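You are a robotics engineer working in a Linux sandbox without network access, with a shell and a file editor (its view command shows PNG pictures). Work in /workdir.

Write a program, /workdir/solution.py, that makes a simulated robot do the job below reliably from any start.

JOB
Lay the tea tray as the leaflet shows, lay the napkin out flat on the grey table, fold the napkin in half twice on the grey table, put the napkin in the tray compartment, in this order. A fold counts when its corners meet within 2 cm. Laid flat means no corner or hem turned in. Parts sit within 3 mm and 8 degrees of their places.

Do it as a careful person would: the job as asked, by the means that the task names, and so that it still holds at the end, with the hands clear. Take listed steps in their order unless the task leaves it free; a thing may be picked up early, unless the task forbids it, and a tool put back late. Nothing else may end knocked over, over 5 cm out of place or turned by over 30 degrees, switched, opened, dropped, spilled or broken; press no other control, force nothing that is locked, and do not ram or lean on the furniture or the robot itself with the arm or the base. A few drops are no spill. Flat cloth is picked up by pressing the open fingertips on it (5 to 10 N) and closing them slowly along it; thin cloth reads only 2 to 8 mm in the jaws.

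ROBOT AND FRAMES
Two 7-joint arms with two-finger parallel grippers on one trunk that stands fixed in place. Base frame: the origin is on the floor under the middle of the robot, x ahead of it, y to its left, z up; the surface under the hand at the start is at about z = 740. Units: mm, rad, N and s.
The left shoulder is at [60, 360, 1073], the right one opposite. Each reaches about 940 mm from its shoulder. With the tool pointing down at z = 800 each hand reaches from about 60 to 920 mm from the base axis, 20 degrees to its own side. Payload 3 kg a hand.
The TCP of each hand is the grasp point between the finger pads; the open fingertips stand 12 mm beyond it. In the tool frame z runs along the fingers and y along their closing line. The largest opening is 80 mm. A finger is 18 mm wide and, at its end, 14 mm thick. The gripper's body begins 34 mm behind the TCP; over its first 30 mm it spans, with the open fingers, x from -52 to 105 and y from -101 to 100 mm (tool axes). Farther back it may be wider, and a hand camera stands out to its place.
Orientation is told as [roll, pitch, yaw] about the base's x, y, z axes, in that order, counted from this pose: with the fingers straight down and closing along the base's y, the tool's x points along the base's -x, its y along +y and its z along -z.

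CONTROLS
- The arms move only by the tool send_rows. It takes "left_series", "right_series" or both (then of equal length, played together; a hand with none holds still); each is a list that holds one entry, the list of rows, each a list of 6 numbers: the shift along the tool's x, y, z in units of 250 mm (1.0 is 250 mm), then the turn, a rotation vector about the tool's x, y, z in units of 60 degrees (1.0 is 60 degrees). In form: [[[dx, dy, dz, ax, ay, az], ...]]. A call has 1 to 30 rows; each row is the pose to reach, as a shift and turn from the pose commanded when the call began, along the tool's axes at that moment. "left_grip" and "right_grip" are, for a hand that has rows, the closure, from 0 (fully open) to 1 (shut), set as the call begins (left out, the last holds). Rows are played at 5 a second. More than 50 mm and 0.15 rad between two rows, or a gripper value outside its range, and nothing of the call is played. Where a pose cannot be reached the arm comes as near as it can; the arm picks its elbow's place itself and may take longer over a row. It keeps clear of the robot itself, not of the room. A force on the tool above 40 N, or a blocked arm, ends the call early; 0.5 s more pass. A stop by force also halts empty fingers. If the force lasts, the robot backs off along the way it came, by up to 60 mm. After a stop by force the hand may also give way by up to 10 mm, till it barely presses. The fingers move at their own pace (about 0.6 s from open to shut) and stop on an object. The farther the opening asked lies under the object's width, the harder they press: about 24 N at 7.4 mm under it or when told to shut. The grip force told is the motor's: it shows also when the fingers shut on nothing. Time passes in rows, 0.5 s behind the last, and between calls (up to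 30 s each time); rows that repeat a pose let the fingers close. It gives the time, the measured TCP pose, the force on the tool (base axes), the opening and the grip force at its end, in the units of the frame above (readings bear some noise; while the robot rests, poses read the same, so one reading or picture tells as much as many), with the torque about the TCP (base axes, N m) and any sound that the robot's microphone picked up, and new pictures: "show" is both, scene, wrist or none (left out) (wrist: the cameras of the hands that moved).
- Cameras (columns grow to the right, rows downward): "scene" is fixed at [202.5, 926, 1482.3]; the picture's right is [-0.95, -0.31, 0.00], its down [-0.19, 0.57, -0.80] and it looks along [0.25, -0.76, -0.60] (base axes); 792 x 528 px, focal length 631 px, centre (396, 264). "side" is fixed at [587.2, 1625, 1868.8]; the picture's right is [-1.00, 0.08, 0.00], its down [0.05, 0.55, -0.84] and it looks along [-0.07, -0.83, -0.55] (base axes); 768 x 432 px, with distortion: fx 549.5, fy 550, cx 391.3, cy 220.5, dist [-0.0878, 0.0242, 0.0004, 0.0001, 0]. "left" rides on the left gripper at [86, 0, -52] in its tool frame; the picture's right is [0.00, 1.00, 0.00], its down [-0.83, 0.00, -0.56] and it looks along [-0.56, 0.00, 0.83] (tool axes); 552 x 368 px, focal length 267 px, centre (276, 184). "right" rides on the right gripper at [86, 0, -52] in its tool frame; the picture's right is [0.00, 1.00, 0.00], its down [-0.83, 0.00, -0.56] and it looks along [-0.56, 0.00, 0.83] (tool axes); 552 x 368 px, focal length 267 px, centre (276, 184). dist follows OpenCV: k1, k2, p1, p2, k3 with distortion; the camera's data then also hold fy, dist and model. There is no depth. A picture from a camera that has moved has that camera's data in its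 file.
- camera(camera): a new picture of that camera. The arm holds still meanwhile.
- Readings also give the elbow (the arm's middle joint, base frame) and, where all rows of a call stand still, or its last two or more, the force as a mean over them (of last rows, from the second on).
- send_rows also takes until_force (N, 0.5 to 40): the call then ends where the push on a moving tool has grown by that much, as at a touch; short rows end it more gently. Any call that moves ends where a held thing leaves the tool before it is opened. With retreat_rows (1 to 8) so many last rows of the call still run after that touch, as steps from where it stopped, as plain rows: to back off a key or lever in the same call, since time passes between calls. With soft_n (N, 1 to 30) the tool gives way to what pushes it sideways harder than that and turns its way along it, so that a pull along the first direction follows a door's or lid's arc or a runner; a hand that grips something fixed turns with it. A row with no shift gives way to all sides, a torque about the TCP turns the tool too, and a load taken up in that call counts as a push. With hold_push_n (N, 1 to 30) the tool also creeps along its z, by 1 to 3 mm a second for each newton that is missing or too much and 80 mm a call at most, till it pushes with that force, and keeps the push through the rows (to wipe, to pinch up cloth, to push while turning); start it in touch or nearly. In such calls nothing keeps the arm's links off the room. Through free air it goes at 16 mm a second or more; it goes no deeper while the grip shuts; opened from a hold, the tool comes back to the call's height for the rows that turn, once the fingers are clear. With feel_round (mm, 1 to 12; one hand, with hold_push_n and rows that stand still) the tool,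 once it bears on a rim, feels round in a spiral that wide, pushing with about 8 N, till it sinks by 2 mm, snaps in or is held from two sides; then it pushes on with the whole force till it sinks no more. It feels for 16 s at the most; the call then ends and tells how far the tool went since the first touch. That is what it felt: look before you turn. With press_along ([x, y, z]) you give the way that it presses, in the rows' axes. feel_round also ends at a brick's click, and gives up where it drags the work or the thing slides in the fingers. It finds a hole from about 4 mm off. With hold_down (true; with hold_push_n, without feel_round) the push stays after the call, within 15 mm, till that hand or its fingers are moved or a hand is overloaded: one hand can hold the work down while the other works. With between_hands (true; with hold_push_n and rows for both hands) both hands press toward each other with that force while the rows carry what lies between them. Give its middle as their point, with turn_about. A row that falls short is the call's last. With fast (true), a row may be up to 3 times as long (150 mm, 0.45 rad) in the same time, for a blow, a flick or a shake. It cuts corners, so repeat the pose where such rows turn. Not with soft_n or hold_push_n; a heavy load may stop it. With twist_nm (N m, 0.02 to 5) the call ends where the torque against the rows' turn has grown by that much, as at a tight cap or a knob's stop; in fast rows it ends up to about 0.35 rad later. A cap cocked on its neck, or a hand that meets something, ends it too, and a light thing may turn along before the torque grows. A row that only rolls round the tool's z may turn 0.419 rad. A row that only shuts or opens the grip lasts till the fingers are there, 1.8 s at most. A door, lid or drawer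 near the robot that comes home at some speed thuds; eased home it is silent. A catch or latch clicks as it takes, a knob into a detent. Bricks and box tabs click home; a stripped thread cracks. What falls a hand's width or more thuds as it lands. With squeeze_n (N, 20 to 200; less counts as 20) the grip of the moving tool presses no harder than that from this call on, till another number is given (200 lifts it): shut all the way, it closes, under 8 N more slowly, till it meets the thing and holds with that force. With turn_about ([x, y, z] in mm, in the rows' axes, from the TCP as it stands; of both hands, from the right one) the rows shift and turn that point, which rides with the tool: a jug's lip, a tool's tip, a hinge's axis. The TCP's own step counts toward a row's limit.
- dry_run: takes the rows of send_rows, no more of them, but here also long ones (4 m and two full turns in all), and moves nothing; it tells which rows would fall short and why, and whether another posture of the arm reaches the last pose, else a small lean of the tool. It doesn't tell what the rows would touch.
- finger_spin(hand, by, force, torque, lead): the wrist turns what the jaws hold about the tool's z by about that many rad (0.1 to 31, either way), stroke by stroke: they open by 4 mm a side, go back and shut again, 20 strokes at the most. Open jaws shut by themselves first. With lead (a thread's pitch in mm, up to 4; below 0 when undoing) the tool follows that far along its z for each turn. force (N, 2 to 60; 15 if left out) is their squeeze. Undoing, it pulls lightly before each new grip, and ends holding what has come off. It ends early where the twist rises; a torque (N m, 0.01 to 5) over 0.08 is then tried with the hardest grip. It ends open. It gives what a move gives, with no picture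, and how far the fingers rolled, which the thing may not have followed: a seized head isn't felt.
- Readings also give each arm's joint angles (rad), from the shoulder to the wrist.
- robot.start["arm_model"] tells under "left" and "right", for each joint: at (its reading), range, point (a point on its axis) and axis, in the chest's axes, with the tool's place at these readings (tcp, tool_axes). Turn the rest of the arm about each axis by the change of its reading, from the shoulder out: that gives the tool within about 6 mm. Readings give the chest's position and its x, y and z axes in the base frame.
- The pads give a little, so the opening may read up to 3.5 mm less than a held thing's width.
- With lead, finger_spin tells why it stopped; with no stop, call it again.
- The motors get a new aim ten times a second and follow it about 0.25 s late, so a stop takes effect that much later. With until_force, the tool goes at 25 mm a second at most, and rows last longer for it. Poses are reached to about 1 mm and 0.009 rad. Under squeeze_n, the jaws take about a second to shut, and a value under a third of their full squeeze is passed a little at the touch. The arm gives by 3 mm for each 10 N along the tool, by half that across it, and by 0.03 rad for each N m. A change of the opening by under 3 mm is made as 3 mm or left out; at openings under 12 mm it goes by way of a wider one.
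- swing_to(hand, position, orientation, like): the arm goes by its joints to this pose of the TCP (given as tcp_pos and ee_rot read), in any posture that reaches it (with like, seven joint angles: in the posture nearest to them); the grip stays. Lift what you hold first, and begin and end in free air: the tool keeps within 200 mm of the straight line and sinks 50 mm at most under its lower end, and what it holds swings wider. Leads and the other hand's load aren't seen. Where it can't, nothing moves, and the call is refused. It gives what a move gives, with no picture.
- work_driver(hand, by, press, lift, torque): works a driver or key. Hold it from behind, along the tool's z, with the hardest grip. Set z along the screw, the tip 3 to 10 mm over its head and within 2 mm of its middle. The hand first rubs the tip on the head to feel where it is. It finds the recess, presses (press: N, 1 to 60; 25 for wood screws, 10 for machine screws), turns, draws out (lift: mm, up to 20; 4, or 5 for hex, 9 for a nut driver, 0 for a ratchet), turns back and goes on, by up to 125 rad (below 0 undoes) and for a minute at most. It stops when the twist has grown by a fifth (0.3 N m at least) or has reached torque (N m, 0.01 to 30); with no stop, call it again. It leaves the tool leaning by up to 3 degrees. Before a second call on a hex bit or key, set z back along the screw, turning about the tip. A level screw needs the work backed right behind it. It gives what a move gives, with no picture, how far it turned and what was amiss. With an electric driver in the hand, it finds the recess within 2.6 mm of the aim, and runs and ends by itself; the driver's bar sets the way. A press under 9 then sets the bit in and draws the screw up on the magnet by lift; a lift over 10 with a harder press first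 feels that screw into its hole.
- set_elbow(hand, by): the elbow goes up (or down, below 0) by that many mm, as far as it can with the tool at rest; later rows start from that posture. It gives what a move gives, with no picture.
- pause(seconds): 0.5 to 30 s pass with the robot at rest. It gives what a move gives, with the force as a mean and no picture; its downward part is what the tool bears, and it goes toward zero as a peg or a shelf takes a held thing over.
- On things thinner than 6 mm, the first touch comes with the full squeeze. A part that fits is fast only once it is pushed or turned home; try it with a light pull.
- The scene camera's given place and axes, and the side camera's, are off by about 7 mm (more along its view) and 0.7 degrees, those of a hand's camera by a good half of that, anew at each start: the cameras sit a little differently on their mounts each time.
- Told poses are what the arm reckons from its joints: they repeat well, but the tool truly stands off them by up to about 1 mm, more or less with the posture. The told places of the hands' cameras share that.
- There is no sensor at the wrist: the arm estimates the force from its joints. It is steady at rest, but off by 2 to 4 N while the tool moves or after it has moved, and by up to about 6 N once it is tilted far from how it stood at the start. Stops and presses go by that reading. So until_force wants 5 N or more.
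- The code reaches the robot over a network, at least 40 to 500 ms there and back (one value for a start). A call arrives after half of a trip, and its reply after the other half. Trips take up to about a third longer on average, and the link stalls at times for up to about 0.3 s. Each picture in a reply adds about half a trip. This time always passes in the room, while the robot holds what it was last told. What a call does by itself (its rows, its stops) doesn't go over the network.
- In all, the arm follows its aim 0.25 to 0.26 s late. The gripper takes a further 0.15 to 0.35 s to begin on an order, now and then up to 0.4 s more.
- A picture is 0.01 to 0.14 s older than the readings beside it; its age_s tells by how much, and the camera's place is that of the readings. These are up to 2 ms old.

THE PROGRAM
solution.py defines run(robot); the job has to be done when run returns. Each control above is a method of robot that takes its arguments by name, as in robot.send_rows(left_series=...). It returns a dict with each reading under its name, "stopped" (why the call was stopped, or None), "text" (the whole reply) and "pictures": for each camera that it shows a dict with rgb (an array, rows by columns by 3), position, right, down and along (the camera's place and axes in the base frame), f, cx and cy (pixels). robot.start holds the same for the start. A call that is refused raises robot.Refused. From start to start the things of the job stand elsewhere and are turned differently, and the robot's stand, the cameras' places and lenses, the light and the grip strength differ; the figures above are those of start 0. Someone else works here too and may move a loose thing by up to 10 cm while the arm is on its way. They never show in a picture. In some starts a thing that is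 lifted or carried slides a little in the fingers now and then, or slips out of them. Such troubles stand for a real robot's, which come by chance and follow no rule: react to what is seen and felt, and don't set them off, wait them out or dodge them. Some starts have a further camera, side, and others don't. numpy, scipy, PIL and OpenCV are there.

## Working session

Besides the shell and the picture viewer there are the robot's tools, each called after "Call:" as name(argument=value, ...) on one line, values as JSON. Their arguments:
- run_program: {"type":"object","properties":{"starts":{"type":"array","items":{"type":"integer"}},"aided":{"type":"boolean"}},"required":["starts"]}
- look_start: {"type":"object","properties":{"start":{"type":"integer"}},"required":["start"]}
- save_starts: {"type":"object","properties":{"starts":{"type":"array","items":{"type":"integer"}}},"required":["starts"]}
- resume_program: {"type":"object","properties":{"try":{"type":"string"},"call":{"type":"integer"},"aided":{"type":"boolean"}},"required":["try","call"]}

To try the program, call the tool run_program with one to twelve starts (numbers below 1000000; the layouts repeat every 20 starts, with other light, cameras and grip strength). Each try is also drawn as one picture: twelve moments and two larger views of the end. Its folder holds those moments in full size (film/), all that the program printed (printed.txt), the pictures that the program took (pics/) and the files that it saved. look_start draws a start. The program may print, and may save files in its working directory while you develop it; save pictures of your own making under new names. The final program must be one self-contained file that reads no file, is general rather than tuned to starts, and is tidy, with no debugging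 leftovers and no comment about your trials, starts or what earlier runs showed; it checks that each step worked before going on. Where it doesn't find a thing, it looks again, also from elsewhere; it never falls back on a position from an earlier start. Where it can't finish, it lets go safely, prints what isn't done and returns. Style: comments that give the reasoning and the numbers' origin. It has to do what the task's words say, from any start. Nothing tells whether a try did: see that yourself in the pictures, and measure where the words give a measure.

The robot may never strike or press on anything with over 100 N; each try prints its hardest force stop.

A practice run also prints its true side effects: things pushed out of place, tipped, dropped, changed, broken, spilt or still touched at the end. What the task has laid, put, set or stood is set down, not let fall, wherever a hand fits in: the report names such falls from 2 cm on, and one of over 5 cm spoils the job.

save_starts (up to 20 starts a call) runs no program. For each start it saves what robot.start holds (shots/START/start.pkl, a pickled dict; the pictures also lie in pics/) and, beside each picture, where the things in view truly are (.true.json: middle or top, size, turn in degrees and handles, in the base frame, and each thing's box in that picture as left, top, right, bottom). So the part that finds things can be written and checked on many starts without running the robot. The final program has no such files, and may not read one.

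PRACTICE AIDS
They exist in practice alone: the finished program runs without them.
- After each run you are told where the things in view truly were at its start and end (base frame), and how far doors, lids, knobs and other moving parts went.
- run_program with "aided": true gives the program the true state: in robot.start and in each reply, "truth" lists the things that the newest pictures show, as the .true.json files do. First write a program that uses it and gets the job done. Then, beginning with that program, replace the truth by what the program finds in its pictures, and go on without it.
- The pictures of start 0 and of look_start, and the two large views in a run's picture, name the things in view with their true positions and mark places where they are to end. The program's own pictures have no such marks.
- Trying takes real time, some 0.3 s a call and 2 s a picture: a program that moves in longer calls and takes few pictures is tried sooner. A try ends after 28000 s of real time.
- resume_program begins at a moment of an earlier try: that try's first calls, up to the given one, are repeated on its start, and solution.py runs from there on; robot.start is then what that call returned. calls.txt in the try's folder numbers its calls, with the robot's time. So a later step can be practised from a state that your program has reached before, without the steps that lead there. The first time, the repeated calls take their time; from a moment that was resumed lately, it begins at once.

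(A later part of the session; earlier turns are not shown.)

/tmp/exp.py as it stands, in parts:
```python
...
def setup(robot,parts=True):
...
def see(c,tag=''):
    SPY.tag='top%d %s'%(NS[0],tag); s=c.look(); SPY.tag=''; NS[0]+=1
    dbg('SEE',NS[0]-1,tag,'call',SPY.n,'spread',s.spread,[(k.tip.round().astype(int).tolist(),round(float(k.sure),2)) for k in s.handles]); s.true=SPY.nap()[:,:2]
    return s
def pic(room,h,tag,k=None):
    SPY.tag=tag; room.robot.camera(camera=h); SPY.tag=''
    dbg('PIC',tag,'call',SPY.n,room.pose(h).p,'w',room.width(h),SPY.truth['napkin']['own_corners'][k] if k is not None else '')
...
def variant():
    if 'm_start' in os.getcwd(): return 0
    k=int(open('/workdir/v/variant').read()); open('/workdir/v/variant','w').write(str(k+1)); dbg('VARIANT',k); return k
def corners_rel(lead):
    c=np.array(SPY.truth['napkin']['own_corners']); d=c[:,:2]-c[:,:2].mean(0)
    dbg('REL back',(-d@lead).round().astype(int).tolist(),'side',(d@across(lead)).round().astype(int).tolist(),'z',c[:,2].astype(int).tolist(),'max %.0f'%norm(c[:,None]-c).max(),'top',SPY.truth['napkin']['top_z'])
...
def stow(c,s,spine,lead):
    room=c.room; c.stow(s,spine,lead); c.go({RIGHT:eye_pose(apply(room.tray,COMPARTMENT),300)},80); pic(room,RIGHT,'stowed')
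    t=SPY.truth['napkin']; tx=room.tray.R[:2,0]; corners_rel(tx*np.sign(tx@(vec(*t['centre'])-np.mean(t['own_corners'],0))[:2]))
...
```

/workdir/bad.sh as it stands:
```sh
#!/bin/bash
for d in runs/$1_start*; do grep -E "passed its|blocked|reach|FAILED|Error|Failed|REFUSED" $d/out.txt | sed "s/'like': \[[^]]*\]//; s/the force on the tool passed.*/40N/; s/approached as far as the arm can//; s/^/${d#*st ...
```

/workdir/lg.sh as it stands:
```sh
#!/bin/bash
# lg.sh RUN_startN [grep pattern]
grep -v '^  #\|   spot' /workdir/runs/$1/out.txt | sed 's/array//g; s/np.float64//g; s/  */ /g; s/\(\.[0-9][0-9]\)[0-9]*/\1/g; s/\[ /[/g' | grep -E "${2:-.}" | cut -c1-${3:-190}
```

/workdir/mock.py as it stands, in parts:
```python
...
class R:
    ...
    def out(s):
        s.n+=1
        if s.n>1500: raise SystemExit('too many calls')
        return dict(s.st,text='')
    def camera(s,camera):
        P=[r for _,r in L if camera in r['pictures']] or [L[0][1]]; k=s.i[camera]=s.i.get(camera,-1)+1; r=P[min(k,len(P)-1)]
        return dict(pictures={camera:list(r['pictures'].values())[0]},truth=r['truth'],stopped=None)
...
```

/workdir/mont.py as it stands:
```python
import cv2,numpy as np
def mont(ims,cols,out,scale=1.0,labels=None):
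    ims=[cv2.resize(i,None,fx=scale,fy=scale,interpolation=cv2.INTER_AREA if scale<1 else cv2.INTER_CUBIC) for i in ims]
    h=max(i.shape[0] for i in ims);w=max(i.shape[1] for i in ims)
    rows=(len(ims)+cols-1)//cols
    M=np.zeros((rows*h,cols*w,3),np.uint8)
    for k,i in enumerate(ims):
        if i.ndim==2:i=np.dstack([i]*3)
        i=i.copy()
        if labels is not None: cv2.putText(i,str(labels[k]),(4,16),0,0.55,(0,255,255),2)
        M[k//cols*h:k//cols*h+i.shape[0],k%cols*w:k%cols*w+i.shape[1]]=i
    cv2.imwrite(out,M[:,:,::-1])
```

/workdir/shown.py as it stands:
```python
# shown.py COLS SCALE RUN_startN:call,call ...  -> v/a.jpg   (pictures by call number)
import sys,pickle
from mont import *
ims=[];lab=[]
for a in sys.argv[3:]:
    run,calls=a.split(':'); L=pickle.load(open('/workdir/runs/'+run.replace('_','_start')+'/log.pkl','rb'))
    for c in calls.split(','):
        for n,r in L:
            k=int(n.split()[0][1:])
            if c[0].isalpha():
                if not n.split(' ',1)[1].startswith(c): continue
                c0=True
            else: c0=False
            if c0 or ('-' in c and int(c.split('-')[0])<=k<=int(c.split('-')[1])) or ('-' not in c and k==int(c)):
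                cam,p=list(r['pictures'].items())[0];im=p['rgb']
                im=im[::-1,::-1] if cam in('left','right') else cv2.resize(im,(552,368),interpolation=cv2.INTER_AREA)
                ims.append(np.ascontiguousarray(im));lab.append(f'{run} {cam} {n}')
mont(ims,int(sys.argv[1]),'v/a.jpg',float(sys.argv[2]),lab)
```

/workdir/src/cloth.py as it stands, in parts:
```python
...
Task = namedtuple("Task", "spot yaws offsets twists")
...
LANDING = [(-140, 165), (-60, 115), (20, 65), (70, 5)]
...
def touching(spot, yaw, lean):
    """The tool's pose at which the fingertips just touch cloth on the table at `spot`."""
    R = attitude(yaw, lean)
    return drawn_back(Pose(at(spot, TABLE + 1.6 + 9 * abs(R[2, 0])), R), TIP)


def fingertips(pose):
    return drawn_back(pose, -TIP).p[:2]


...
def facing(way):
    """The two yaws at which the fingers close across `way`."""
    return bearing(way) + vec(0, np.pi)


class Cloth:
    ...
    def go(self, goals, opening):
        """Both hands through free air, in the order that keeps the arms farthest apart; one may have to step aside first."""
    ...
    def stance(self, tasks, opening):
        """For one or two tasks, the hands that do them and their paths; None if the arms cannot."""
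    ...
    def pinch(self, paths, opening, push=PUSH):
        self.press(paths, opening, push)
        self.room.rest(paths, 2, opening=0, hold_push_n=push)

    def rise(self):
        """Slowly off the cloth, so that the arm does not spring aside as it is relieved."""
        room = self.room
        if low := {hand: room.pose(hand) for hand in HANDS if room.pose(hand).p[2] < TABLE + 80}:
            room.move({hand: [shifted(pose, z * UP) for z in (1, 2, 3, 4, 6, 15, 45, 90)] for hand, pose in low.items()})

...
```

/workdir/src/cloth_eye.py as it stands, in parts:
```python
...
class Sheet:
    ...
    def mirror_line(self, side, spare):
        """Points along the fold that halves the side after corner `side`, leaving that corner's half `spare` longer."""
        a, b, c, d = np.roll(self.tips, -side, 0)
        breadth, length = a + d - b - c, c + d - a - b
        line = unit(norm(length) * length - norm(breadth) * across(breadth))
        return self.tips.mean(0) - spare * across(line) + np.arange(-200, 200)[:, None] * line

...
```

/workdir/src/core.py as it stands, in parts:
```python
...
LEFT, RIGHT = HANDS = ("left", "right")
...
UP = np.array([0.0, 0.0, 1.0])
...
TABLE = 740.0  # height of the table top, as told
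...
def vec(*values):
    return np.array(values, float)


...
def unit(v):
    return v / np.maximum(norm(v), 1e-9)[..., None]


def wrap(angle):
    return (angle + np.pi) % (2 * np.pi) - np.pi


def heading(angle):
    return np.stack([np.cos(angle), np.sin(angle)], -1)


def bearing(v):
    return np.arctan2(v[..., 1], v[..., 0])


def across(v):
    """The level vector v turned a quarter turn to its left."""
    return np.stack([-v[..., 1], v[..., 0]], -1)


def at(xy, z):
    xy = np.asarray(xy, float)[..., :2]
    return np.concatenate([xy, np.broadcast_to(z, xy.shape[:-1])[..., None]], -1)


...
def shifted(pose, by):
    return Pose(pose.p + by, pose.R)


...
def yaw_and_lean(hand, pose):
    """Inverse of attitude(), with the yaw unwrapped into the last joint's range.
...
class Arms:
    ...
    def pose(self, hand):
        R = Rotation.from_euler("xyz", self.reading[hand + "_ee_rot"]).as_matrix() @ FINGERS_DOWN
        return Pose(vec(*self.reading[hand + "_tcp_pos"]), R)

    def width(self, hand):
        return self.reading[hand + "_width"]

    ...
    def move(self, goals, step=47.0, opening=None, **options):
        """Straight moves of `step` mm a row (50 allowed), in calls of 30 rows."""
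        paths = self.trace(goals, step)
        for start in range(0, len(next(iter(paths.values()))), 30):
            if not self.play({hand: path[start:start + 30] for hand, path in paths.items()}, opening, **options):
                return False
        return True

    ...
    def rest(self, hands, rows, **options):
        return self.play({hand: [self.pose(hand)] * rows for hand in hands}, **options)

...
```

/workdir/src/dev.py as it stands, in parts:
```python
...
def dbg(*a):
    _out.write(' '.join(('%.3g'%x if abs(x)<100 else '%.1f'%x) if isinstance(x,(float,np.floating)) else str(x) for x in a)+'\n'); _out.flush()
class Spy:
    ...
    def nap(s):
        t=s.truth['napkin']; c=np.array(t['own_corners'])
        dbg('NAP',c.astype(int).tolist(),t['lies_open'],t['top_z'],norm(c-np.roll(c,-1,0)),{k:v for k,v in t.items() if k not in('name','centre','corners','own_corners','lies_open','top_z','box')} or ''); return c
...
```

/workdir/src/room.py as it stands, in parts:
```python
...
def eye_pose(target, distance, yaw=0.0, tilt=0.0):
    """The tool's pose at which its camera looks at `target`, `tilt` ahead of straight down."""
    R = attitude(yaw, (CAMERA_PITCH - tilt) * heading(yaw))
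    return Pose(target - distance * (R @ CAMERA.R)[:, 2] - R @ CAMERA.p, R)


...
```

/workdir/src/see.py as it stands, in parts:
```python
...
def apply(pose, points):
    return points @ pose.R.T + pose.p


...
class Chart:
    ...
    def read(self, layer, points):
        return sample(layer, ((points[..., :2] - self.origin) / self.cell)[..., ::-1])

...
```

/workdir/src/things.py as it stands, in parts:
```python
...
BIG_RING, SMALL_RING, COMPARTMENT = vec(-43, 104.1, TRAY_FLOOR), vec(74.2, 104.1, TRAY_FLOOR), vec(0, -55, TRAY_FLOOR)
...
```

View /workdir/v/a.jpg

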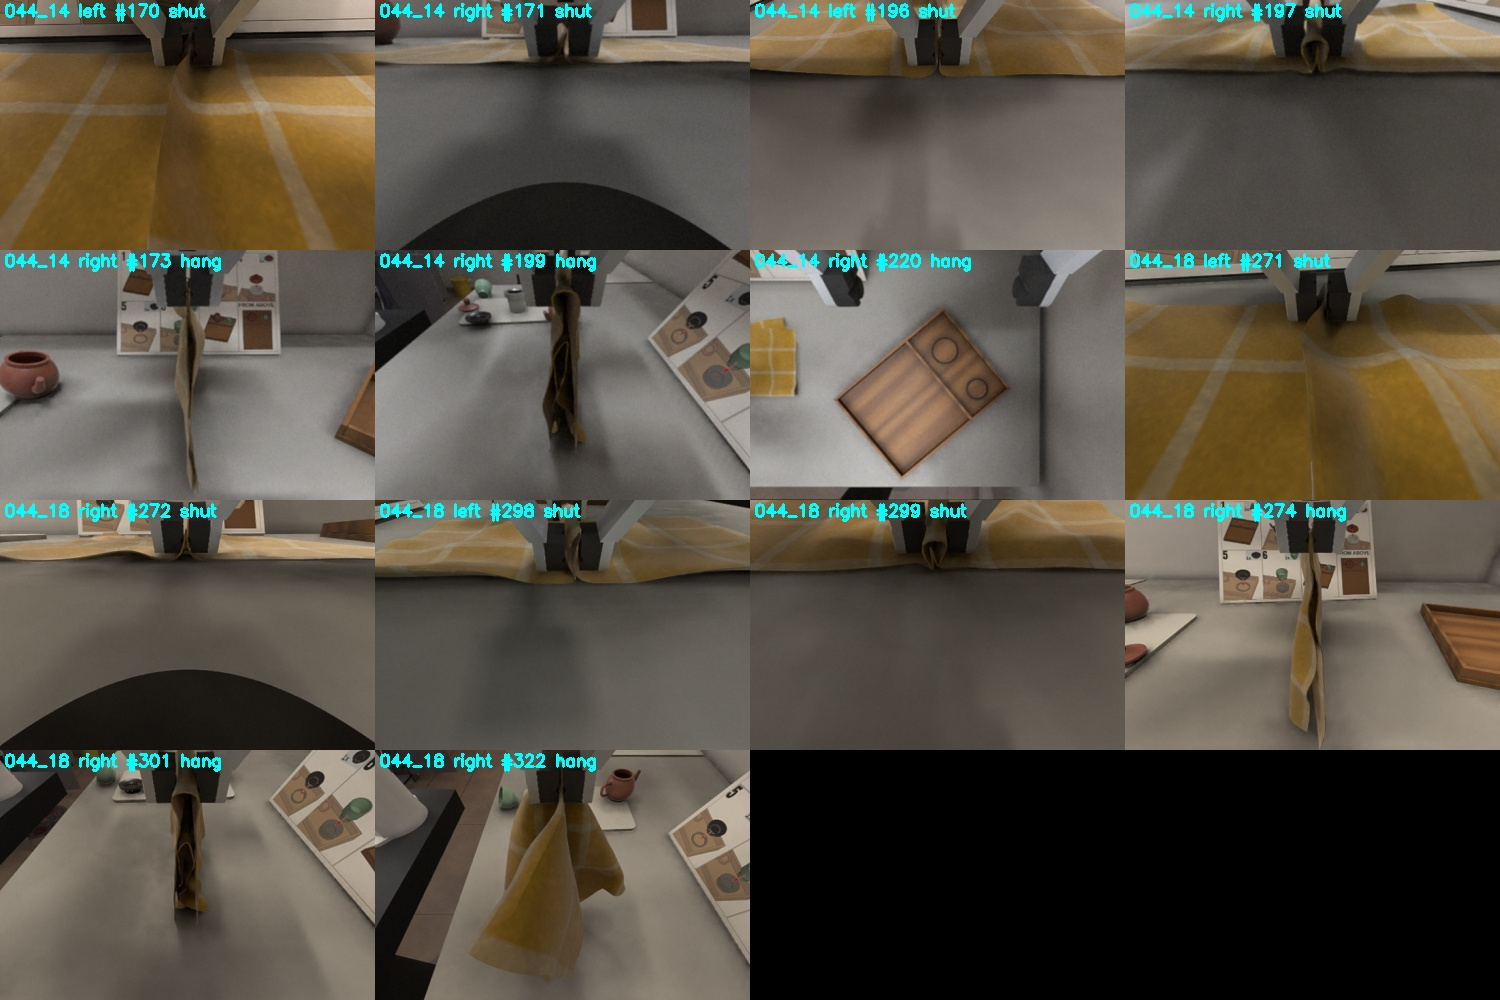

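```bash
cd /workdir; for n in 4 13 14 17 18; do echo == $n; grep -E "PIC (shut|hang)|^NAP|^AIM|^REL|SEE.*fold" runs/044_start$n/out.txt | awk '/SEE.*fold1/{f=1} f' | head -12 | cut -c1-150; done; ls runs | tail -40 | tr '\n' ' '
```

```text
== 4
SEE 7 fold1 call 148 spread 0.508 [([691, 185], 1.0), ([374, 190], 1.0), ([365, 40], 1.0), ([692, 34], 1.0)]
NAP [[361, 35, 741], [371, 37, 741], [694, 34, 741], [686, 30, 742]] 0.5 754.0 [ 10.2 323.    9.  325. ] 
PIC shut call 158 [538.9 174.9 755.7] w 2.2 
PIC shut call 159 [534.6  50.3 755.6] w 2.9 
NAP [[396, 32, 741], [403, 35, 741], [667, 34, 741], [658, 30, 742]] 0.41 763.0 [  7.6 264.    9.9 262. ] 
AIM [-3.218299121572903, -1.4065768269083172] None [None, None] 396.0
PIC hang call 161 [532.   46.6 908.5] w 2.9 
NAP [[525, 14, 765], [532, 26, 761], [534, 45, 746], [547, 34, 762]] 0.06 916.0 [14.5 24.3 23.4 29.9] 
SEE 8 fold2 call 174 spread 0.271 [([602, 188], 1.0), ([451, 180], 0.87), ([447, 29], -0.0), ([608, 37], 0.38)]
NAP [[584, 12, 741], [590, 19, 741], [609, 34, 741], [597, 29, 742]] 0.27 760.0 [ 9.2 24.2 13.  21.4] 
REL back [-11, -5, 14, 2] side [12, 5, -11, -6] z [741, 741, 741, 742] max 33 top 760.0
PIC hang call 182 [ 464.4  103.8 1003.9] w 2.2 
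== 13
SEE 6 fold1 call 141 spread 0.528 [([636, 35], 1.0), ([315, 23], 0.81), ([317, -132], 1.0), ([640, -123], 1.0)]
NAP [[313, -135, 741], [316, -122, 741], [638, -118, 741], [639, -124, 747]] 0.5 756.0 [ 13.3 322.    8.5 326.2] 
PIC shut call 152 [480.4  14.8 754.6] w 2.9 
PIC shut call 153 [ 485.9 -112.9  756.1] w 6.7 
NAP [[343, -134, 741], [345, -124, 741], [611, -122, 741], [610, -125, 747]] 0.42 766.0 [ 10.2 266.    6.8 267.2] 
AIM [-1.350205603666077, -2.8999382972743266] None [None, None] 343.0
PIC hang call 155 [ 480.5 -114.3  913.6] w 2.5 
NAP [[463, -138, 758], [476, -100, 741], [484, -129, 765], [496, -138, 779]] 0.07 920.0 [43.6 38.5 20.5 39.1] 
SEE 7 fold2 call 168 spread 0.283 [([537, 40], 0.02), ([390, 22], 0.07), ([388, -119], 0.0), ([565, -93], 0.78)]
NAP [[541, -130, 741], [566, -95, 741], [546, -127, 741], [534, -135, 749]] 0.27 762.0 [43.  37.7 16.5 11.7] 
REL back [-6, 20, -1, -13] side [8, -26, 5, 13] z [741, 741, 741, 749] max 52 top 762.0
PIC hang call 176 [ 411.4  -53.7 1003.4] w 2.3 
== 14
SEE 9 fold1 call 186 spread 0.54 [([712, 200], 0.88), ([384, 210], 1.0), ([380, 54], 1.0), ([707, 48], 1.0)]
NAP [[378, 51, 741], [386, 54, 741], [709, 48, 741], [704, 45, 742]] 0.51 753.0 [  8.5 323.1   5.9 326.1] 
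PIC shut call 196 [553.4 195.7 754.5] w 3.2 
PIC shut call 197 [550.5  66.2 756.4] w 8.3 
NAP [[408, 56, 742], [415, 57, 741], [689, 51, 741], [678, 47, 743]] 0.42 765.0 [  7.1 274.1  11.9 270.2] 
AIM [-1.772524078521351, -2.096842492817153] None [None, None] 408.0
PIC hang call 199 [545.9  63.3 911.5] w 7.9 
NAP [[530, 60, 750], [527, 89, 741], [572, 74, 741], [557, 51, 760]] 0.06 920.0 [30.5 47.4 33.4 30.2] 
SEE 10 fold2 call 212 spread 0.283 [([614, 209], 0.41), ([458, 203], 0.55), ([460, 48], 0.52), ([613, 50], 1.0)]
NAP [[557, 47, 741], [611, 108, 741], [641, 77, 741], [615, 50, 741]] 0.28 769.0 [81.5 43.1 37.5 58.1] 
REL back [-48, 4, 35, 10] side [25, -38, -7, 20] z [741, 741, 741, 741] max 89 top 769.0
PIC hang call 220 [ 552.  -289.3 1089. ] w 79.8 
== 17
SEE 6 fold1 call 140 spread 0.527 [([613, 86], 0.15), ([292, 67], 0.0), ([298, -81], -0.0), ([617, -70], 0.0)]
NAP [[288, -68, 741], [296, -81, 741], [617, -71, 741], [610, -62, 743]] 0.51 760.0 [ 15.3 321.2  11.6 322.1] 
PIC shut call 151 [457.8  65.9 755.7] w 5.6 
PIC shut call 152 [462.9 -61.3 754.8] w 2.8 
NAP [[320, -66, 741], [329, -81, 741], [590, -72, 741], [583, -62, 743]] 0.42 769.0 [ 17.5 261.2  12.4 263. ] 
AIM [-1.9327657255524573, -1.3016936773245986] None [None, None] 320.0
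PIC hang call 154 [461.9 -63.7 911.3] w 2.8 
NAP [[442, -57, 751], [440, -71, 759], [468, -59, 760], [470, -49, 776]] 0.07 925.0 [16.2 30.5 19.  38.4] 
SEE 7 fold2 call 167 spread 0.276 [([504, 102], 0.92), ([355, 80], 0.22), ([373, -80], -0.0), ([525, -63], 0.0)]
NAP [[523, -44, 741], [527, -62, 741], [524, -59, 742], [513, -54, 745]] 0.27 757.0 [18.4  4.4 12.4 14.7] 
REL back [2, 5, 2, -9] side [-11, 7, 4, -1] z [741, 741, 742, 745] max 18 top 757.0
PIC hang call 175 [ 387.9    8.4 1004.3] w 0 
== 18
SEE 15 fold1 call 287 spread 0.533 [([708, 156], 0.89), ([380, 153], 1.0), ([381, -3], 1.0), ([703, 2], 0.55)]
NAP [[378, -4, 741], [384, 3, 741], [708, 10, 741], [704, 2, 741]] 0.5 754.0 [  9.2 324.1   8.9 326.1] 
PIC shut call 298 [548.6 144.5 755.7] w 7.4 
PIC shut call 299 [549.6  16.4 754.7] w 10.4 
NAP [[409, -5, 741], [413, 2, 741], [685, 7, 741], [679, 3, 743]] 0.42 765.0 [  8.1 272.    7.5 270.1] 
AIM [-2.2671138506593116, -2.348385170179326] None [None, None] 409.0
PIC hang call 301 [546.5  13.  908. ] w 10.1 
NAP [[534, 10, 746], [527, 41, 741], [569, 34, 741], [556, 3, 760]] 0.07 922.0 [32.2 42.6 38.6 27. ] 
SEE 16 fold2 call 314 spread 0.287 [([610, 166], 0.0), ([454, 152], 0.96), ([461, -6], 0.43), ([615, 8], 0.92)]
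NAP [[616, 9, 741], [618, 59, 741], [644, 46, 741], [616, 7, 742]] 0.28 772.0 [50.  29.1 48.   2.2] 
REL back [-8, -5, 21, -8] side [21, -29, -16, 23] z [741, 741, 741, 742] max 52 top 772.0
PIC hang call 322 [ 477.6   79.6 1001.3] w 1.9 
029_start14 029_start17 029_start18 029_start2 029_start4 030_start13 030_start14 030_start17 030_start18 030_start2 030_start4 031_start2 032_start13 032_start14 032_start17 032_start18 032_start2 032_start4 033_start13 033_start14 033_start17 033_start18 033_start2 033_start4 034_start4 035_start4 036_start4 037_start4 038_start4 039_start4 040_start4 041_start4 042_start4 043_start17 044_start13 044_start14 044_start17 044_start18 044_start2 044_start4 
```

```bash
cd /workdir; for r in 034_start4 035_start4 036_start4 037_start4 038_start4 039_start4 040_start4 041_start4 042_start4 043_start17; do echo == $r; grep -E "grip': 1.0|^REL" -B1 runs/$r/out.txt | grep -oE "^ +#[0-9]+|hold_push_n': [0-9.]+| w[0-9.]+|^REL.*" | tr '\n' ' ' | cut -c1-600; echo; done; for n in 2 4 13 14 17 18; do grep -E "^NAP" runs/044_start$n/out.txt | awk '{print}' | grep -E "\]\] (1|0\.9[6-9]) " | tail -1; done; ./lg.sh 044_start13 '' 250 >/dev/null; grep -E "#(14[5-9]|15[0-9]) " runs/044_start13/out.txt | cut -c1-260
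```

```text
== 034_start4
  #18 hold_push_n': 8.0  w1.4  w2.5 

== 035_start4

== 036_start4
  #9 hold_push_n': 8  w2.9 

== 037_start4
  #9 hold_push_n': 10  w9.4 

== 038_start4
  #15 hold_push_n': 8.0  w63.7  w63.7   #16 hold_push_n': 8.0  w2.5  w2.9 

== 039_start4
  #15 hold_push_n': 8  w63.7  w64.1   #16 hold_push_n': 8  w2.2  w3.2   #20 hold_push_n': 8  w2.2  w2.5   #24 hold_push_n': 8  w7.2  w5.8 

== 040_start4
  #15 hold_push_n': 15  w63.7  w64.1   #16 hold_push_n': 15  w2.5  w2.9   #20 hold_push_n': 15  w7.6  w3.2   #24 hold_push_n': 15  w7.9  w2.5 

== 041_start4
  #15 hold_push_n': 10  w63.7  w64.1   #16 hold_push_n': 10  w2.5  w5.0   #17 hold_push_n': 10  w64.1  w63.7   #18 hold_push_n': 10  w2.5  w2.9   #19 hold_push_n': 10  w64.1  w63.7   #20 hold_push_n': 10  w2.5  w2.9 REL back [-8, 2, 2, 4] side [20, 14, -24, -10] z [761, 762, 748, 761] max 47 top 922.0 REL back [-12, -11, 17, 5] side [22, 14, -23, -13] z [741, 742, 741, 741] max 54 top 764.0   #41  w50.0   #42  w2.2 REL back [-22, -17, 14, 25] side [2, 6, 1, -9] z [759, 766, 758, 780] max 53 top 937.0 REL back [1, -2, 11, -9] side [14, 13, -8, -19] z [749, 750, 750, 754] max 35 top 783.0 REL ba

== 042_start4
  #15 hold_push_n': 18  w63.7  w64.1   #16 hold_push_n': 18  w7.2  w2.9 REL back [-15, -2, -1, 18] side [1, -5, -1, 5] z [742, 743, 753, 774] max 46 top 916.0 REL back [5, 7, -1, -12] side [2, -6, 1, 3] z [741, 742, 742, 743] max 21 top 761.0 

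== 043_start17
  #16 hold_push_n': 18  w63.8  w64.0   #17 hold_push_n': 18  w2.4  w2.8 REL back [-23, -21, 26, 18] side [22, 12, -29, -6] z [760, 763, 741, 758] max 73 top 918.0 REL back [-13, -10, 23, 0] side [21, 11, -26, -6] z [741, 741, 741, 742] max 60 top 758.0 

NAP [[362, -42, 741], [369, 273, 741], [689, 276, 742], [683, -47, 741]] 0.97 745.0 [315.1 320.  323.1 321. ] 
NAP [[316, -213, 741], [311, 108, 741], [626, 120, 749], [640, -203, 741]] 0.98 749.0 [321.  315.3 323.4 324.2] 
NAP [[375, -27, 741], [388, 298, 741], [710, 291, 743], [700, -34, 741]] 1 745.0 [325.3 322.1 325.2 325.1] 
NAP [[297, -162, 741], [287, 154, 741], [603, 171, 744], [617, -152, 741]] 0.97 746.0 [316.2 316.5 323.3 320.2] 
NAP [[380, -83, 741], [382, 243, 741], [704, 241, 747], [705, -76, 741]] 0.97 750.0 [326.  322.1 317.1 325.1] 
  #145 swing_to {'hand': 'left', 'like': [np.float64(0.6843301897707909), 0.3, 0.0, 2.0, 0.0, 0.8, np.float64(-0.8560767531665373)]}  L[479.1,18.4,889.5][0.0,-0.13,-1.54] w79.9 F[-0.6,1.0,-0.2] t281.5   rt377 
  #146 send_rows   L[478.8,18.1,839.7][0.0,-0.13,-1.54] w79.9 F[0.0,2.2,-1.7] t283.4   rt379 
  #147 send_rows {'right_grip': 0.19999999999999996, 'left_grip': 0.19999999999999996}  L[479.5,18.2,758.6][0.0,-0.13,-1.54] w64.1 F[-0.5,0.8,-0.8] R[483.0,-112.8,758.9][0.0,-0.28,1.6] w63.5 F[-0.6,0.9,0.1] t285.4   rt382 
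  #148 send_rows   L[479.3,17.9,754.9][0.0,-0.13,-1.54] w64.1 F[-0.5,0.8,1.5] R[484.0,-114.3,756.2][0.0,-0.28,1.6] w63.5 F[-0.8,1.4,5.7] t286.8   rt387 
  #149 send_rows {'hold_push_n': 18}  L[479.9,16.7,754.6][0.0,-0.13,-1.54] w64.1 F[-1.49,3.77,14.21] R[484.5,-113.8,756.0][-0.0,-0.28,1.6] w63.5 F[-1.76,-0.43,16.11] t288.2   rt392 
  #150 send_rows {'hold_push_n': 18}  L[479.9,16.6,754.6][0.0,-0.13,-1.54] w64.1 F[-1.82,4.33,17.26] R[484.4,-113.8,756.1][-0.0,-0.28,1.6] w63.5 F[-1.86,-0.76,18.0] t289.6   rt396 
  #151 send_rows {'right_grip': 1.0, 'left_grip': 1.0, 'hold_push_n': 18}  L[480.4,14.8,754.6][0.01,-0.13,-1.54] w2.9 F[-1.03,0.48,18.27] R[485.9,-112.9,756.1][-0.0,-0.28,1.61] w6.7 F[-0.3,1.7,19.31] t295.6   rt420 
  #152 camera {'camera': 'left'}    rt422 
  #153 camera {'camera': 'right'}    rt424 
  #154 send_rows   L[478.8,19.2,911.3][-0.0,-0.13,-1.54] w2.9 F[-0.1,-2.5,-0.6] R[480.5,-114.3,913.6][0.0,-0.28,1.6] w2.5 F[-0.6,2.7,-0.4] t299.3   rt437 
  #155 camera {'camera': 'right'}    rt440 
  #156 send_rows   L[408.5,16.7,760.1][-0.0,-0.13,-1.54] w2.9 F[0.9,0.2,-0.5] R[414.0,-115.2,760.8][-0.0,-0.28,1.6] w2.5 F[-0.1,2.3,2.4] t304.9   rt466 
  #157 send_rows {'right_grip': 0.625, 'left_grip': 0.625}  L[408.7,16.9,760.1][-0.01,-0.13,-1.54] w29.9 F[0.93,0.49,-1.1] R[414.2,-115.4,760.7][0.0,-0.28,1.6] w29.5 F[-0.12,1.45,1.83] t306.6   rt473 
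  #158 send_rows   L[408.7,17.1,849.7][-0.0,-0.13,-1.55] w29.9 F[0.8,-0.1,-1.8] R[413.7,-115.8,849.5][0.0,-0.28,1.6] w29.5 F[0.6,0.1,-0.1] t308.9   rt481 
  #159 send_rows {'left_grip': 0.0}  L[408.5,17.0,890.5][-0.0,-0.13,-1.54] w79.9 F[-1.2,1.1,-0.9] t310.7   rt483 
```

```bash
cd /workdir
cat > /tmp/e2.py <<'E'
def xfold(c,s,side,spare,insets,opening,push,lean=None):
    room=c.room
    line = s.mirror_line(side, spare)
    depth, way = s.chart.read(s.depth, line), line[1] - line[0]
    inside=line[depth>0]
    spots = [inside[0]+way*insets[0], inside[-1]-way*insets[1]] if len(insets)==2 else [inside.mean(0)+insets[0]*way]
    offsets = vec(*(at(ahead * across(way), height) for ahead, height in [(0, 0), (0, 45), (0, 165)] + LANDING))
    paths = c.stance([Task(spot, facing(way), offsets, np.zeros(len(offsets))) for spot in spots], opening)
    if lean is not None:
        for h,p in paths.items():
            yaw=yaw_and_lean(h,p[0])[0]; paths[h]=[shifted(touching(fingertips(p[0]),yaw,vec(0,0)),o) for o in offsets]
    a=SPY.nap(); c.pinch(paths, opening, push)
    [pic(room,h,'shut') for h in paths]; b=SPY.nap()
    dbg("AIM", [round(float((fingertips(room.pose(h)) - line[0]) @ across(way)),1) for h in paths],'draw',((b-a)[:,:2]@across(way)).round().tolist(),'lat',((b-a)[:,:2]@way).round().tolist(),'w',[room.width(h) for h in paths],list(paths))
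    room.move({hand: path[1:3] for hand, path in paths.items()}, step=20)
    pic(room,list(paths)[0],'hang'); corners_rel(across(way)); SPY.tag='hang'; room.robot.camera(camera='scene'); SPY.tag=''
    room.move({hand: path[3:] for hand, path in paths.items()}, step=20)
    room.rest(paths, 2, opening=30); pic(room,list(paths)[0],'open')
    c.rise()
    s=see(c,'fold2'); corners_rel(across(way))
    return s,np.mean([fingertips(path[-1]) for path in paths.values()], 0), across(way)
E
cat /tmp/e2.py - <<'E' | ./x.sh
def run(robot):
    room,c=setup(robot); k=variant(); s=see(c,'start')
    if k==0: stow(c,*xfold(c,s,2,4,(0,),80,15))
    else: xfold(c,s,2,4,(20,13),80,15,0)
E
python3 mock.py 033_4 100 2>&1 | tail -5
```

```text
1861 solution.py
calls 27 time 4 ok
```

Call:
resume_program(try="033_start4", call=109, aided=true)

```text
start 4: the program ran to its end; ended at 296 s after 44 calls; force stops 0; side effects: none; picture: runs/045_start4/film.png
truly, at the start (base frame, mm): tea tray middle [487.0, -267.0, 752.0], turned -155.0 degrees; clay teapot middle [574.0, 445.0, 779.0], turned -70.0 degrees; tea infuser middle [434.0, 510.0, 773.0], turned -89.0 degrees; teapot lid middle [435.0, 426.0, 763.0], turned -89.0 degrees; cup saucer middle [319.0, 388.0, 756.0], turned 29.0 degrees; tea cup middle [351.0, 514.0, 769.0], turned -89.0 degrees; napkin middle [508.0, 66.0, 761.0], its own corners [[414.0, 42.0, 741.0], [453.0, 141.0, 741.0], [524.0, 125.0, 743.0], [541.0, -47.0, 741.0]], 28% lying open; grey table top [585.0, 58.0, 740.0], turned 90.0 degrees; tray compartment top [464.0, -217.0, 748.0], turned -155.0 degrees; leaflet middle [809.0, 93.0, 873.0], turned -90.0 degrees
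truly, at the end (base frame, mm): tea tray middle [487.0, -267.0, 752.0], turned -155.0 degrees; clay teapot middle [574.0, 445.0, 779.0], turned -70.0 degrees; tea infuser middle [434.0, 510.0, 773.0], turned -89.0 degrees; teapot lid middle [435.0, 426.0, 763.0], turned -89.0 degrees; cup saucer middle [319.0, 388.0, 756.0], turned 29.0 degrees; tea cup middle [351.0, 514.0, 769.0], turned -89.0 degrees; napkin middle [472.0, -211.0, 751.0], its own corners [[590.0, -240.0, 749.0], [579.0, -245.0, 750.0], [565.0, -258.0, 749.0], [551.0, -264.0, 752.0]], 28% lying open; grey table top [585.0, 58.0, 740.0], turned 90.0 degrees; tray compartment top [464.0, -217.0, 748.0], turned -155.0 degrees; white parts board middle [449.0, 469.0, 744.0], turned -89.0 degrees; leaflet middle [809.0, 93.0, 873.0], turned -90.0 degrees
```

Call:
resume_program(try="033_start4", call=109, aided=true)

```text
start 4: the program ran to its end; ended at 277 s after 35 calls; force stops 0; side effects: none; picture: runs/046_start4/film.png
truly, at the start (base frame, mm): tea tray middle [487.0, -267.0, 752.0], turned -155.0 degrees; clay teapot middle [574.0, 445.0, 779.0], turned -70.0 degrees; tea infuser middle [434.0, 510.0, 773.0], turned -89.0 degrees; teapot lid middle [435.0, 426.0, 763.0], turned -89.0 degrees; cup saucer middle [319.0, 388.0, 756.0], turned 29.0 degrees; tea cup middle [351.0, 514.0, 769.0], turned -89.0 degrees; napkin middle [508.0, 66.0, 761.0], its own corners [[414.0, 42.0, 741.0], [453.0, 141.0, 741.0], [524.0, 125.0, 743.0], [541.0, -47.0, 741.0]], 28% lying open; grey table top [585.0, 58.0, 740.0], turned 90.0 degrees; tray compartment top [464.0, -217.0, 748.0], turned -155.0 degrees; leaflet middle [809.0, 93.0, 873.0], turned -90.0 degrees
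truly, at the end (base frame, mm): tea tray middle [487.0, -267.0, 752.0], turned -155.0 degrees; clay teapot middle [574.0, 445.0, 779.0], turned -70.0 degrees; tea infuser middle [434.0, 510.0, 773.0], turned -89.0 degrees; teapot lid middle [435.0, 426.0, 763.0], turned -89.0 degrees; cup saucer middle [319.0, 388.0, 756.0], turned 29.0 degrees; tea cup middle [351.0, 514.0, 769.0], turned -89.0 degrees; napkin middle [510.0, 123.0, 744.0], its own corners [[576.0, 35.0, 741.0], [578.0, 44.0, 741.0], [587.0, 44.0, 741.0], [573.0, 42.0, 744.0]], 26% lying open; grey table top [585.0, 58.0, 740.0], turned 90.0 degrees; tray compartment top [464.0, -217.0, 748.0], turned -155.0 degrees; leaflet middle [809.0, 93.0, 873.0], turned -90.0 degrees; white parts board middle [449.0, 469.0, 744.0], turned -89.0 degrees
```

```bash
cd /workdir; for r in 045 046; do grep -E "^(AIM|REL|VAR|Trace|  File|[A-Za-z]*Error)|SEE 0" -A0 runs/${r}_start4/out.txt | grep -v '^--' | cut -c1-200; ./bad.sh $r; done; grep NAP runs/045_start4/out.txt | head -1; python3 shown.py 4 0.68 045_4:shut,hang,open,stowed 046_4:shut,hang,open
```

```text
VARIANT 0
SEE 0 start call 7 spread 0.51 [([691, 186], 1.0), ([375, 214], 0.92), ([354, 67], 1.0), ([680, 33], 1.0)]
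AIM [-1.2] draw [-33.0, -33.0, 31.0, 34.0] lat [-1.0, -1.0, -1.0, -1.0] w [8.3] ['left']
REL back [-34, -5, 18, 22] side [2, -4, 6, -4] z [763, 763, 761, 774] max 57 top 926.0
REL back [-3, 1, 8, -7] side [4, -9, 3, 2] z [741, 741, 741, 743] max 15 top 775.0
REL back [22, 10, -8, -24] side [-3, -3, 3, 3] z [749, 750, 749, 752] max 46 top 770.0
VARIANT 1
SEE 0 start call 7 spread 0.51 [([691, 185], 1.0), ([374, 213], 0.98), ([354, 67], 1.0), ([680, 32], 1.0)]
AIM [-0.3, -1.7] draw [-36.0, -36.0, 33.0, 36.0] lat [1.0, -1.0, -1.0, -1.0] w [6.5, 3.6] ['right', 'left']
REL back [-10, -3, 4, 9] side [8, -2, -6, 1] z [764, 765, 762, 777] max 24 top 925.0
REL back [-2, -1, 8, -6] side [6, -3, -4, 0] z [741, 741, 741, 744] max 14 top 766.0
4:  #11 swing_to REFUSED it found no way there; nothing moved
NAP [[351, 63, 741], [358, 72, 741], [681, 31, 741], [673, 30, 741]] 0.5 755.0 [ 11.4 325.6   8.1 323.7] 
```

View /workdir/v/a.jpg

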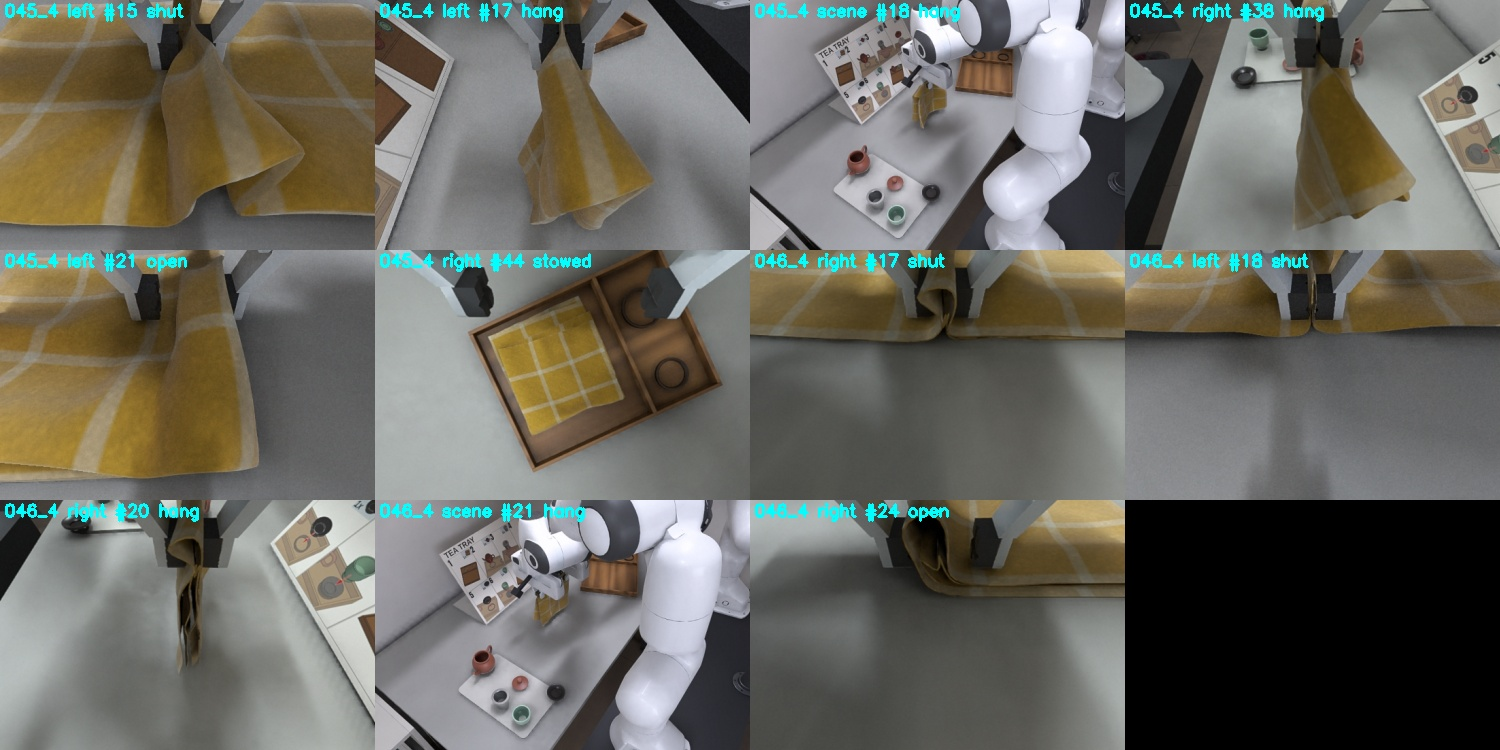

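```bash
cd /workdir; grep -n "TRAY_RIM\b.*=\|TRAY_FLOOR.*=" src/things.py | head -3
cat > /tmp/e2.py <<'E'
LANDING = [(-140, 165), (-60, 115), (20, 65), (70, 8)]
def xcarry(c,paths,lead):
    room=c.room
    room.move({hand: path[1:3] for hand, path in paths.items()}, step=20)
    pic(room,list(paths)[0],'hang'); corners_rel(lead)
    room.move({hand: path[3:] for hand, path in paths.items()}, step=20)
    room.rest(paths, 2, opening=30)
    room.move({hand: shifted(path[-1], at(40*unit((path[-1].p-path[-2].p)[:2]),10)) for hand, path in paths.items()}, step=10)
    c.rise()
def xfold(c,s,side,spare,insets,opening,push,lean=None):
    room=c.room
    line = s.mirror_line(side, spare)
    depth, way = s.chart.read(s.depth, line), line[1] - line[0]
    inside=line[depth>0]
    spots = [inside[0]+way*insets[0], inside[-1]-way*insets[1]] if len(insets)==2 else [inside.mean(0)+insets[0]*way]
    offsets = vec(*(at(ahead * across(way), height) for ahead, height in [(0, 0), (0, 45), (0, 165)] + LANDING))
    paths = c.stance([Task(spot, facing(way), offsets, np.zeros(len(offsets))) for spot in spots], opening)
    if lean is not None:
        for h,p in paths.items():
            yaw=yaw_and_lean(h,p[0])[0]; paths[h]=[shifted(touching(fingertips(p[0]),yaw,vec(0,0)),o) for o in offsets]
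    a=SPY.nap(); c.pinch(paths, opening, push)
    [pic(room,h,'shut') for h in paths]; b=SPY.nap()
    dbg("AIM", [round(float((fingertips(room.pose(h)) - line[0]) @ across(way)),1) for h in paths],'draw',((b-a)[:,:2]@across(way)).round().tolist(),'lat',((b-a)[:,:2]@way).round().tolist(),'w',[room.width(h) for h in paths],list(paths))
    xcarry(c,paths,across(way))
    s=see(c,'fold%d'%side); corners_rel(across(way))
    return s, across(way)
def xstow(c,s,lead,bite,opening,push,aside=0):
    room=c.room
    spine = s.middle + lead*((s.outline-s.middle)@lead)[abs((s.outline-s.middle)@across(lead))<15].max()+aside*across(lead)
    spot=spine+lead*(opening/2-bite)
    goal = apply(room.tray, COMPARTMENT) - at(spot, TABLE)
    for twist in sorted(wrap(bearing(room.tray.R[:, 0]) - bearing(lead)) + np.arange(-2, 3) * np.pi, key=abs):
        landing = [goal + at((ahead +10-bite) * heading(bearing(lead) + twist), height) for ahead, height in LANDING]
        offsets = vec(0 * UP, 45 * UP, 250 * UP, at(landing[0], 250), *landing)
        if paths := c.stance([Task(spot, facing(across(lead)), offsets, twist * (np.arange(len(offsets)) > 2))], 40): break
    a=SPY.nap(); c.pinch(paths, opening, push)
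    [pic(room,h,'shut') for h in paths]; b=SPY.nap()
    dbg("AIM stow draw",((b-a)[:,:2]@lead).round().tolist(),'lat',((b-a)[:,:2]@across(lead)).round().tolist(),'w',[room.width(h) for h in paths],list(paths),twist)
    xcarry(c,paths,lead)
    c.go({RIGHT:eye_pose(apply(room.tray,COMPARTMENT),300)},80); pic(room,RIGHT,'stowed'); corners_rel(heading(bearing(lead) + twist))
E
cat /tmp/e2.py - <<'E' | ./x.sh
def run(robot):
    room,c=setup(robot); k=variant(); s=see(c,'start')
    if k==0: xstow(c,*xfold(c,s,2,4,(0,),80,15),32,50,10)
    else: xstow(c,*xfold(c,s,2,4,(-25,),80,15),32,50,15,20)
E
python3 mock.py 033_4 100 2>&1 | tail -5
cat > rel.sh <<'E'
#!/bin/bash
for r in "$@"; do for d in /workdir/runs/${r}_start*; do echo "== $(basename $d)"; grep -E "^(AIM|REL|Trace|  File|[A-Za-z]*Error|Failed)" $d/out.txt | cut -c1-200 | sed 's/\.0\b//g;s/, /,/g'; done; /workdir/bad.sh $r; done
E
chmod +x rel.sh
```

```text
8:BOARD_TOP, TRAY_FLOOR, TRAY_RIM, TRAY_WALL, LEAFLET_TOP = 8.0, 8.0, 24.0, 5.75, 265.0
1880 solution.py
calls 32 time 3 ok
```

Call:
resume_program(try="033_start4", call=109, aided=true)

```text
start 4: the program ran to its end; ended at 300 s after 47 calls; force stops 0; side effects: none; picture: runs/047_start4/film.png
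truly, at the start (base frame, mm): tea tray middle [487.0, -267.0, 752.0], turned -155.0 degrees; clay teapot middle [574.0, 445.0, 779.0], turned -70.0 degrees; tea infuser middle [434.0, 510.0, 773.0], turned -89.0 degrees; teapot lid middle [435.0, 426.0, 763.0], turned -89.0 degrees; cup saucer middle [319.0, 388.0, 756.0], turned 29.0 degrees; tea cup middle [351.0, 514.0, 769.0], turned -89.0 degrees; napkin middle [508.0, 66.0, 761.0], its own corners [[414.0, 42.0, 741.0], [453.0, 141.0, 741.0], [524.0, 125.0, 743.0], [541.0, -47.0, 741.0]], 28% lying open; grey table top [585.0, 58.0, 740.0], turned 90.0 degrees; tray compartment top [464.0, -217.0, 748.0], turned -155.0 degrees; leaflet middle [809.0, 93.0, 873.0], turned -90.0 degrees
truly, at the end (base frame, mm): tea tray middle [483.0, -268.0, 752.0], turned -154.0 degrees; clay teapot middle [574.0, 445.0, 779.0], turned -70.0 degrees; tea infuser middle [434.0, 510.0, 773.0], turned -89.0 degrees; teapot lid middle [435.0, 426.0, 763.0], turned -89.0 degrees; cup saucer middle [319.0, 388.0, 756.0], turned 29.0 degrees; tea cup middle [351.0, 514.0, 769.0], turned -89.0 degrees; napkin middle [466.0, -216.0, 752.0], its own corners [[572.0, -254.0, 749.0], [567.0, -255.0, 750.0], [574.0, -247.0, 749.0], [550.0, -211.0, 753.0]], 25% lying open; grey table top [585.0, 58.0, 740.0], turned 90.0 degrees; tray compartment top [459.0, -219.0, 748.0], turned -154.0 degrees; white parts board middle [449.0, 469.0, 744.0], turned -89.0 degrees; leaflet middle [809.0, 93.0, 873.0], turned -90.0 degrees
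```

Call:
resume_program(try="033_start4", call=109, aided=true)

```text
start 4: the program ran to its end; ended at 301 s after 47 calls; force stops 0; side effects: none; picture: runs/048_start4/film.png
truly, at the start (base frame, mm): tea tray middle [487.0, -267.0, 752.0], turned -155.0 degrees; clay teapot middle [574.0, 445.0, 779.0], turned -70.0 degrees; tea infuser middle [434.0, 510.0, 773.0], turned -89.0 degrees; teapot lid middle [435.0, 426.0, 763.0], turned -89.0 degrees; cup saucer middle [319.0, 388.0, 756.0], turned 29.0 degrees; tea cup middle [351.0, 514.0, 769.0], turned -89.0 degrees; napkin middle [508.0, 66.0, 761.0], its own corners [[414.0, 42.0, 741.0], [453.0, 141.0, 741.0], [524.0, 125.0, 743.0], [541.0, -47.0, 741.0]], 28% lying open; grey table top [585.0, 58.0, 740.0], turned 90.0 degrees; tray compartment top [464.0, -217.0, 748.0], turned -155.0 degrees; leaflet middle [809.0, 93.0, 873.0], turned -90.0 degrees
truly, at the end (base frame, mm): tea tray middle [487.0, -267.0, 752.0], turned -155.0 degrees; clay teapot middle [574.0, 445.0, 779.0], turned -70.0 degrees; tea infuser middle [434.0, 510.0, 773.0], turned -89.0 degrees; teapot lid middle [435.0, 426.0, 763.0], turned -89.0 degrees; cup saucer middle [319.0, 388.0, 756.0], turned 29.0 degrees; tea cup middle [351.0, 514.0, 769.0], turned -89.0 degrees; napkin middle [460.0, -200.0, 752.0], its own corners [[563.0, -248.0, 749.0], [557.0, -230.0, 750.0], [564.0, -244.0, 749.0], [535.0, -268.0, 749.0]], 25% lying open; grey table top [585.0, 58.0, 740.0], turned 90.0 degrees; tray compartment top [464.0, -217.0, 748.0], turned -155.0 degrees; white parts board middle [449.0, 469.0, 744.0], turned -89.0 degrees; leaflet middle [809.0, 93.0, 873.0], turned -90.0 degrees
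```

```bash
cd /workdir; ./rel.sh 047 048; python3 shown.py 5 0.55 047_4:shut,hang,stowed 048_4:shut,hang,stowed
```

```text
== 047_start4
AIM [-1.3] draw [-35,-33,31,33] lat [-2,-3,-2,-2] w [7.6] ['left']
REL back [-28,1,7,20] side [-5,-1,8,-2] z [758,759,757,769] max 50 top 927
REL back [-4,-1,6,-2] side [3,-9,5,1] z [741,741,741,743] max 15 top 764
AIM stow draw [14,13,14,26] lat [0,-1,-1,1] w [2.5] ['right'] 0.531
REL back [-32,-13,15,29] side [5,12,12,-29] z [837,845,837,845] max 70 top 1003
REL back [0,-4,5,-1] side [14,13,8,-35] z [749,750,749,753] max 48 top 773
== 048_start4
AIM [-2.2] draw [-43,-42,29,35] lat [-11,-10,-9,-9] w [2.5] ['left']
REL back [-7,1,-1,8] side [6,-9,1,2] z [765,765,763,780] max 21 top 927
REL back [-5,6,8,-9] side [2,-18,7,8] z [741,741,741,741] max 29 top 765
AIM stow draw [18,19,20,20] lat [-4,-4,-5,-4] w [2.9] ['right'] 0.536
REL back [-10,4,-2,8] side [7,-11,1,3] z [849,849,849,867] max 26 top 1008
REL back [7,9,10,-27] side [4,-15,1,10] z [749,750,749,749] max 44 top 776
```

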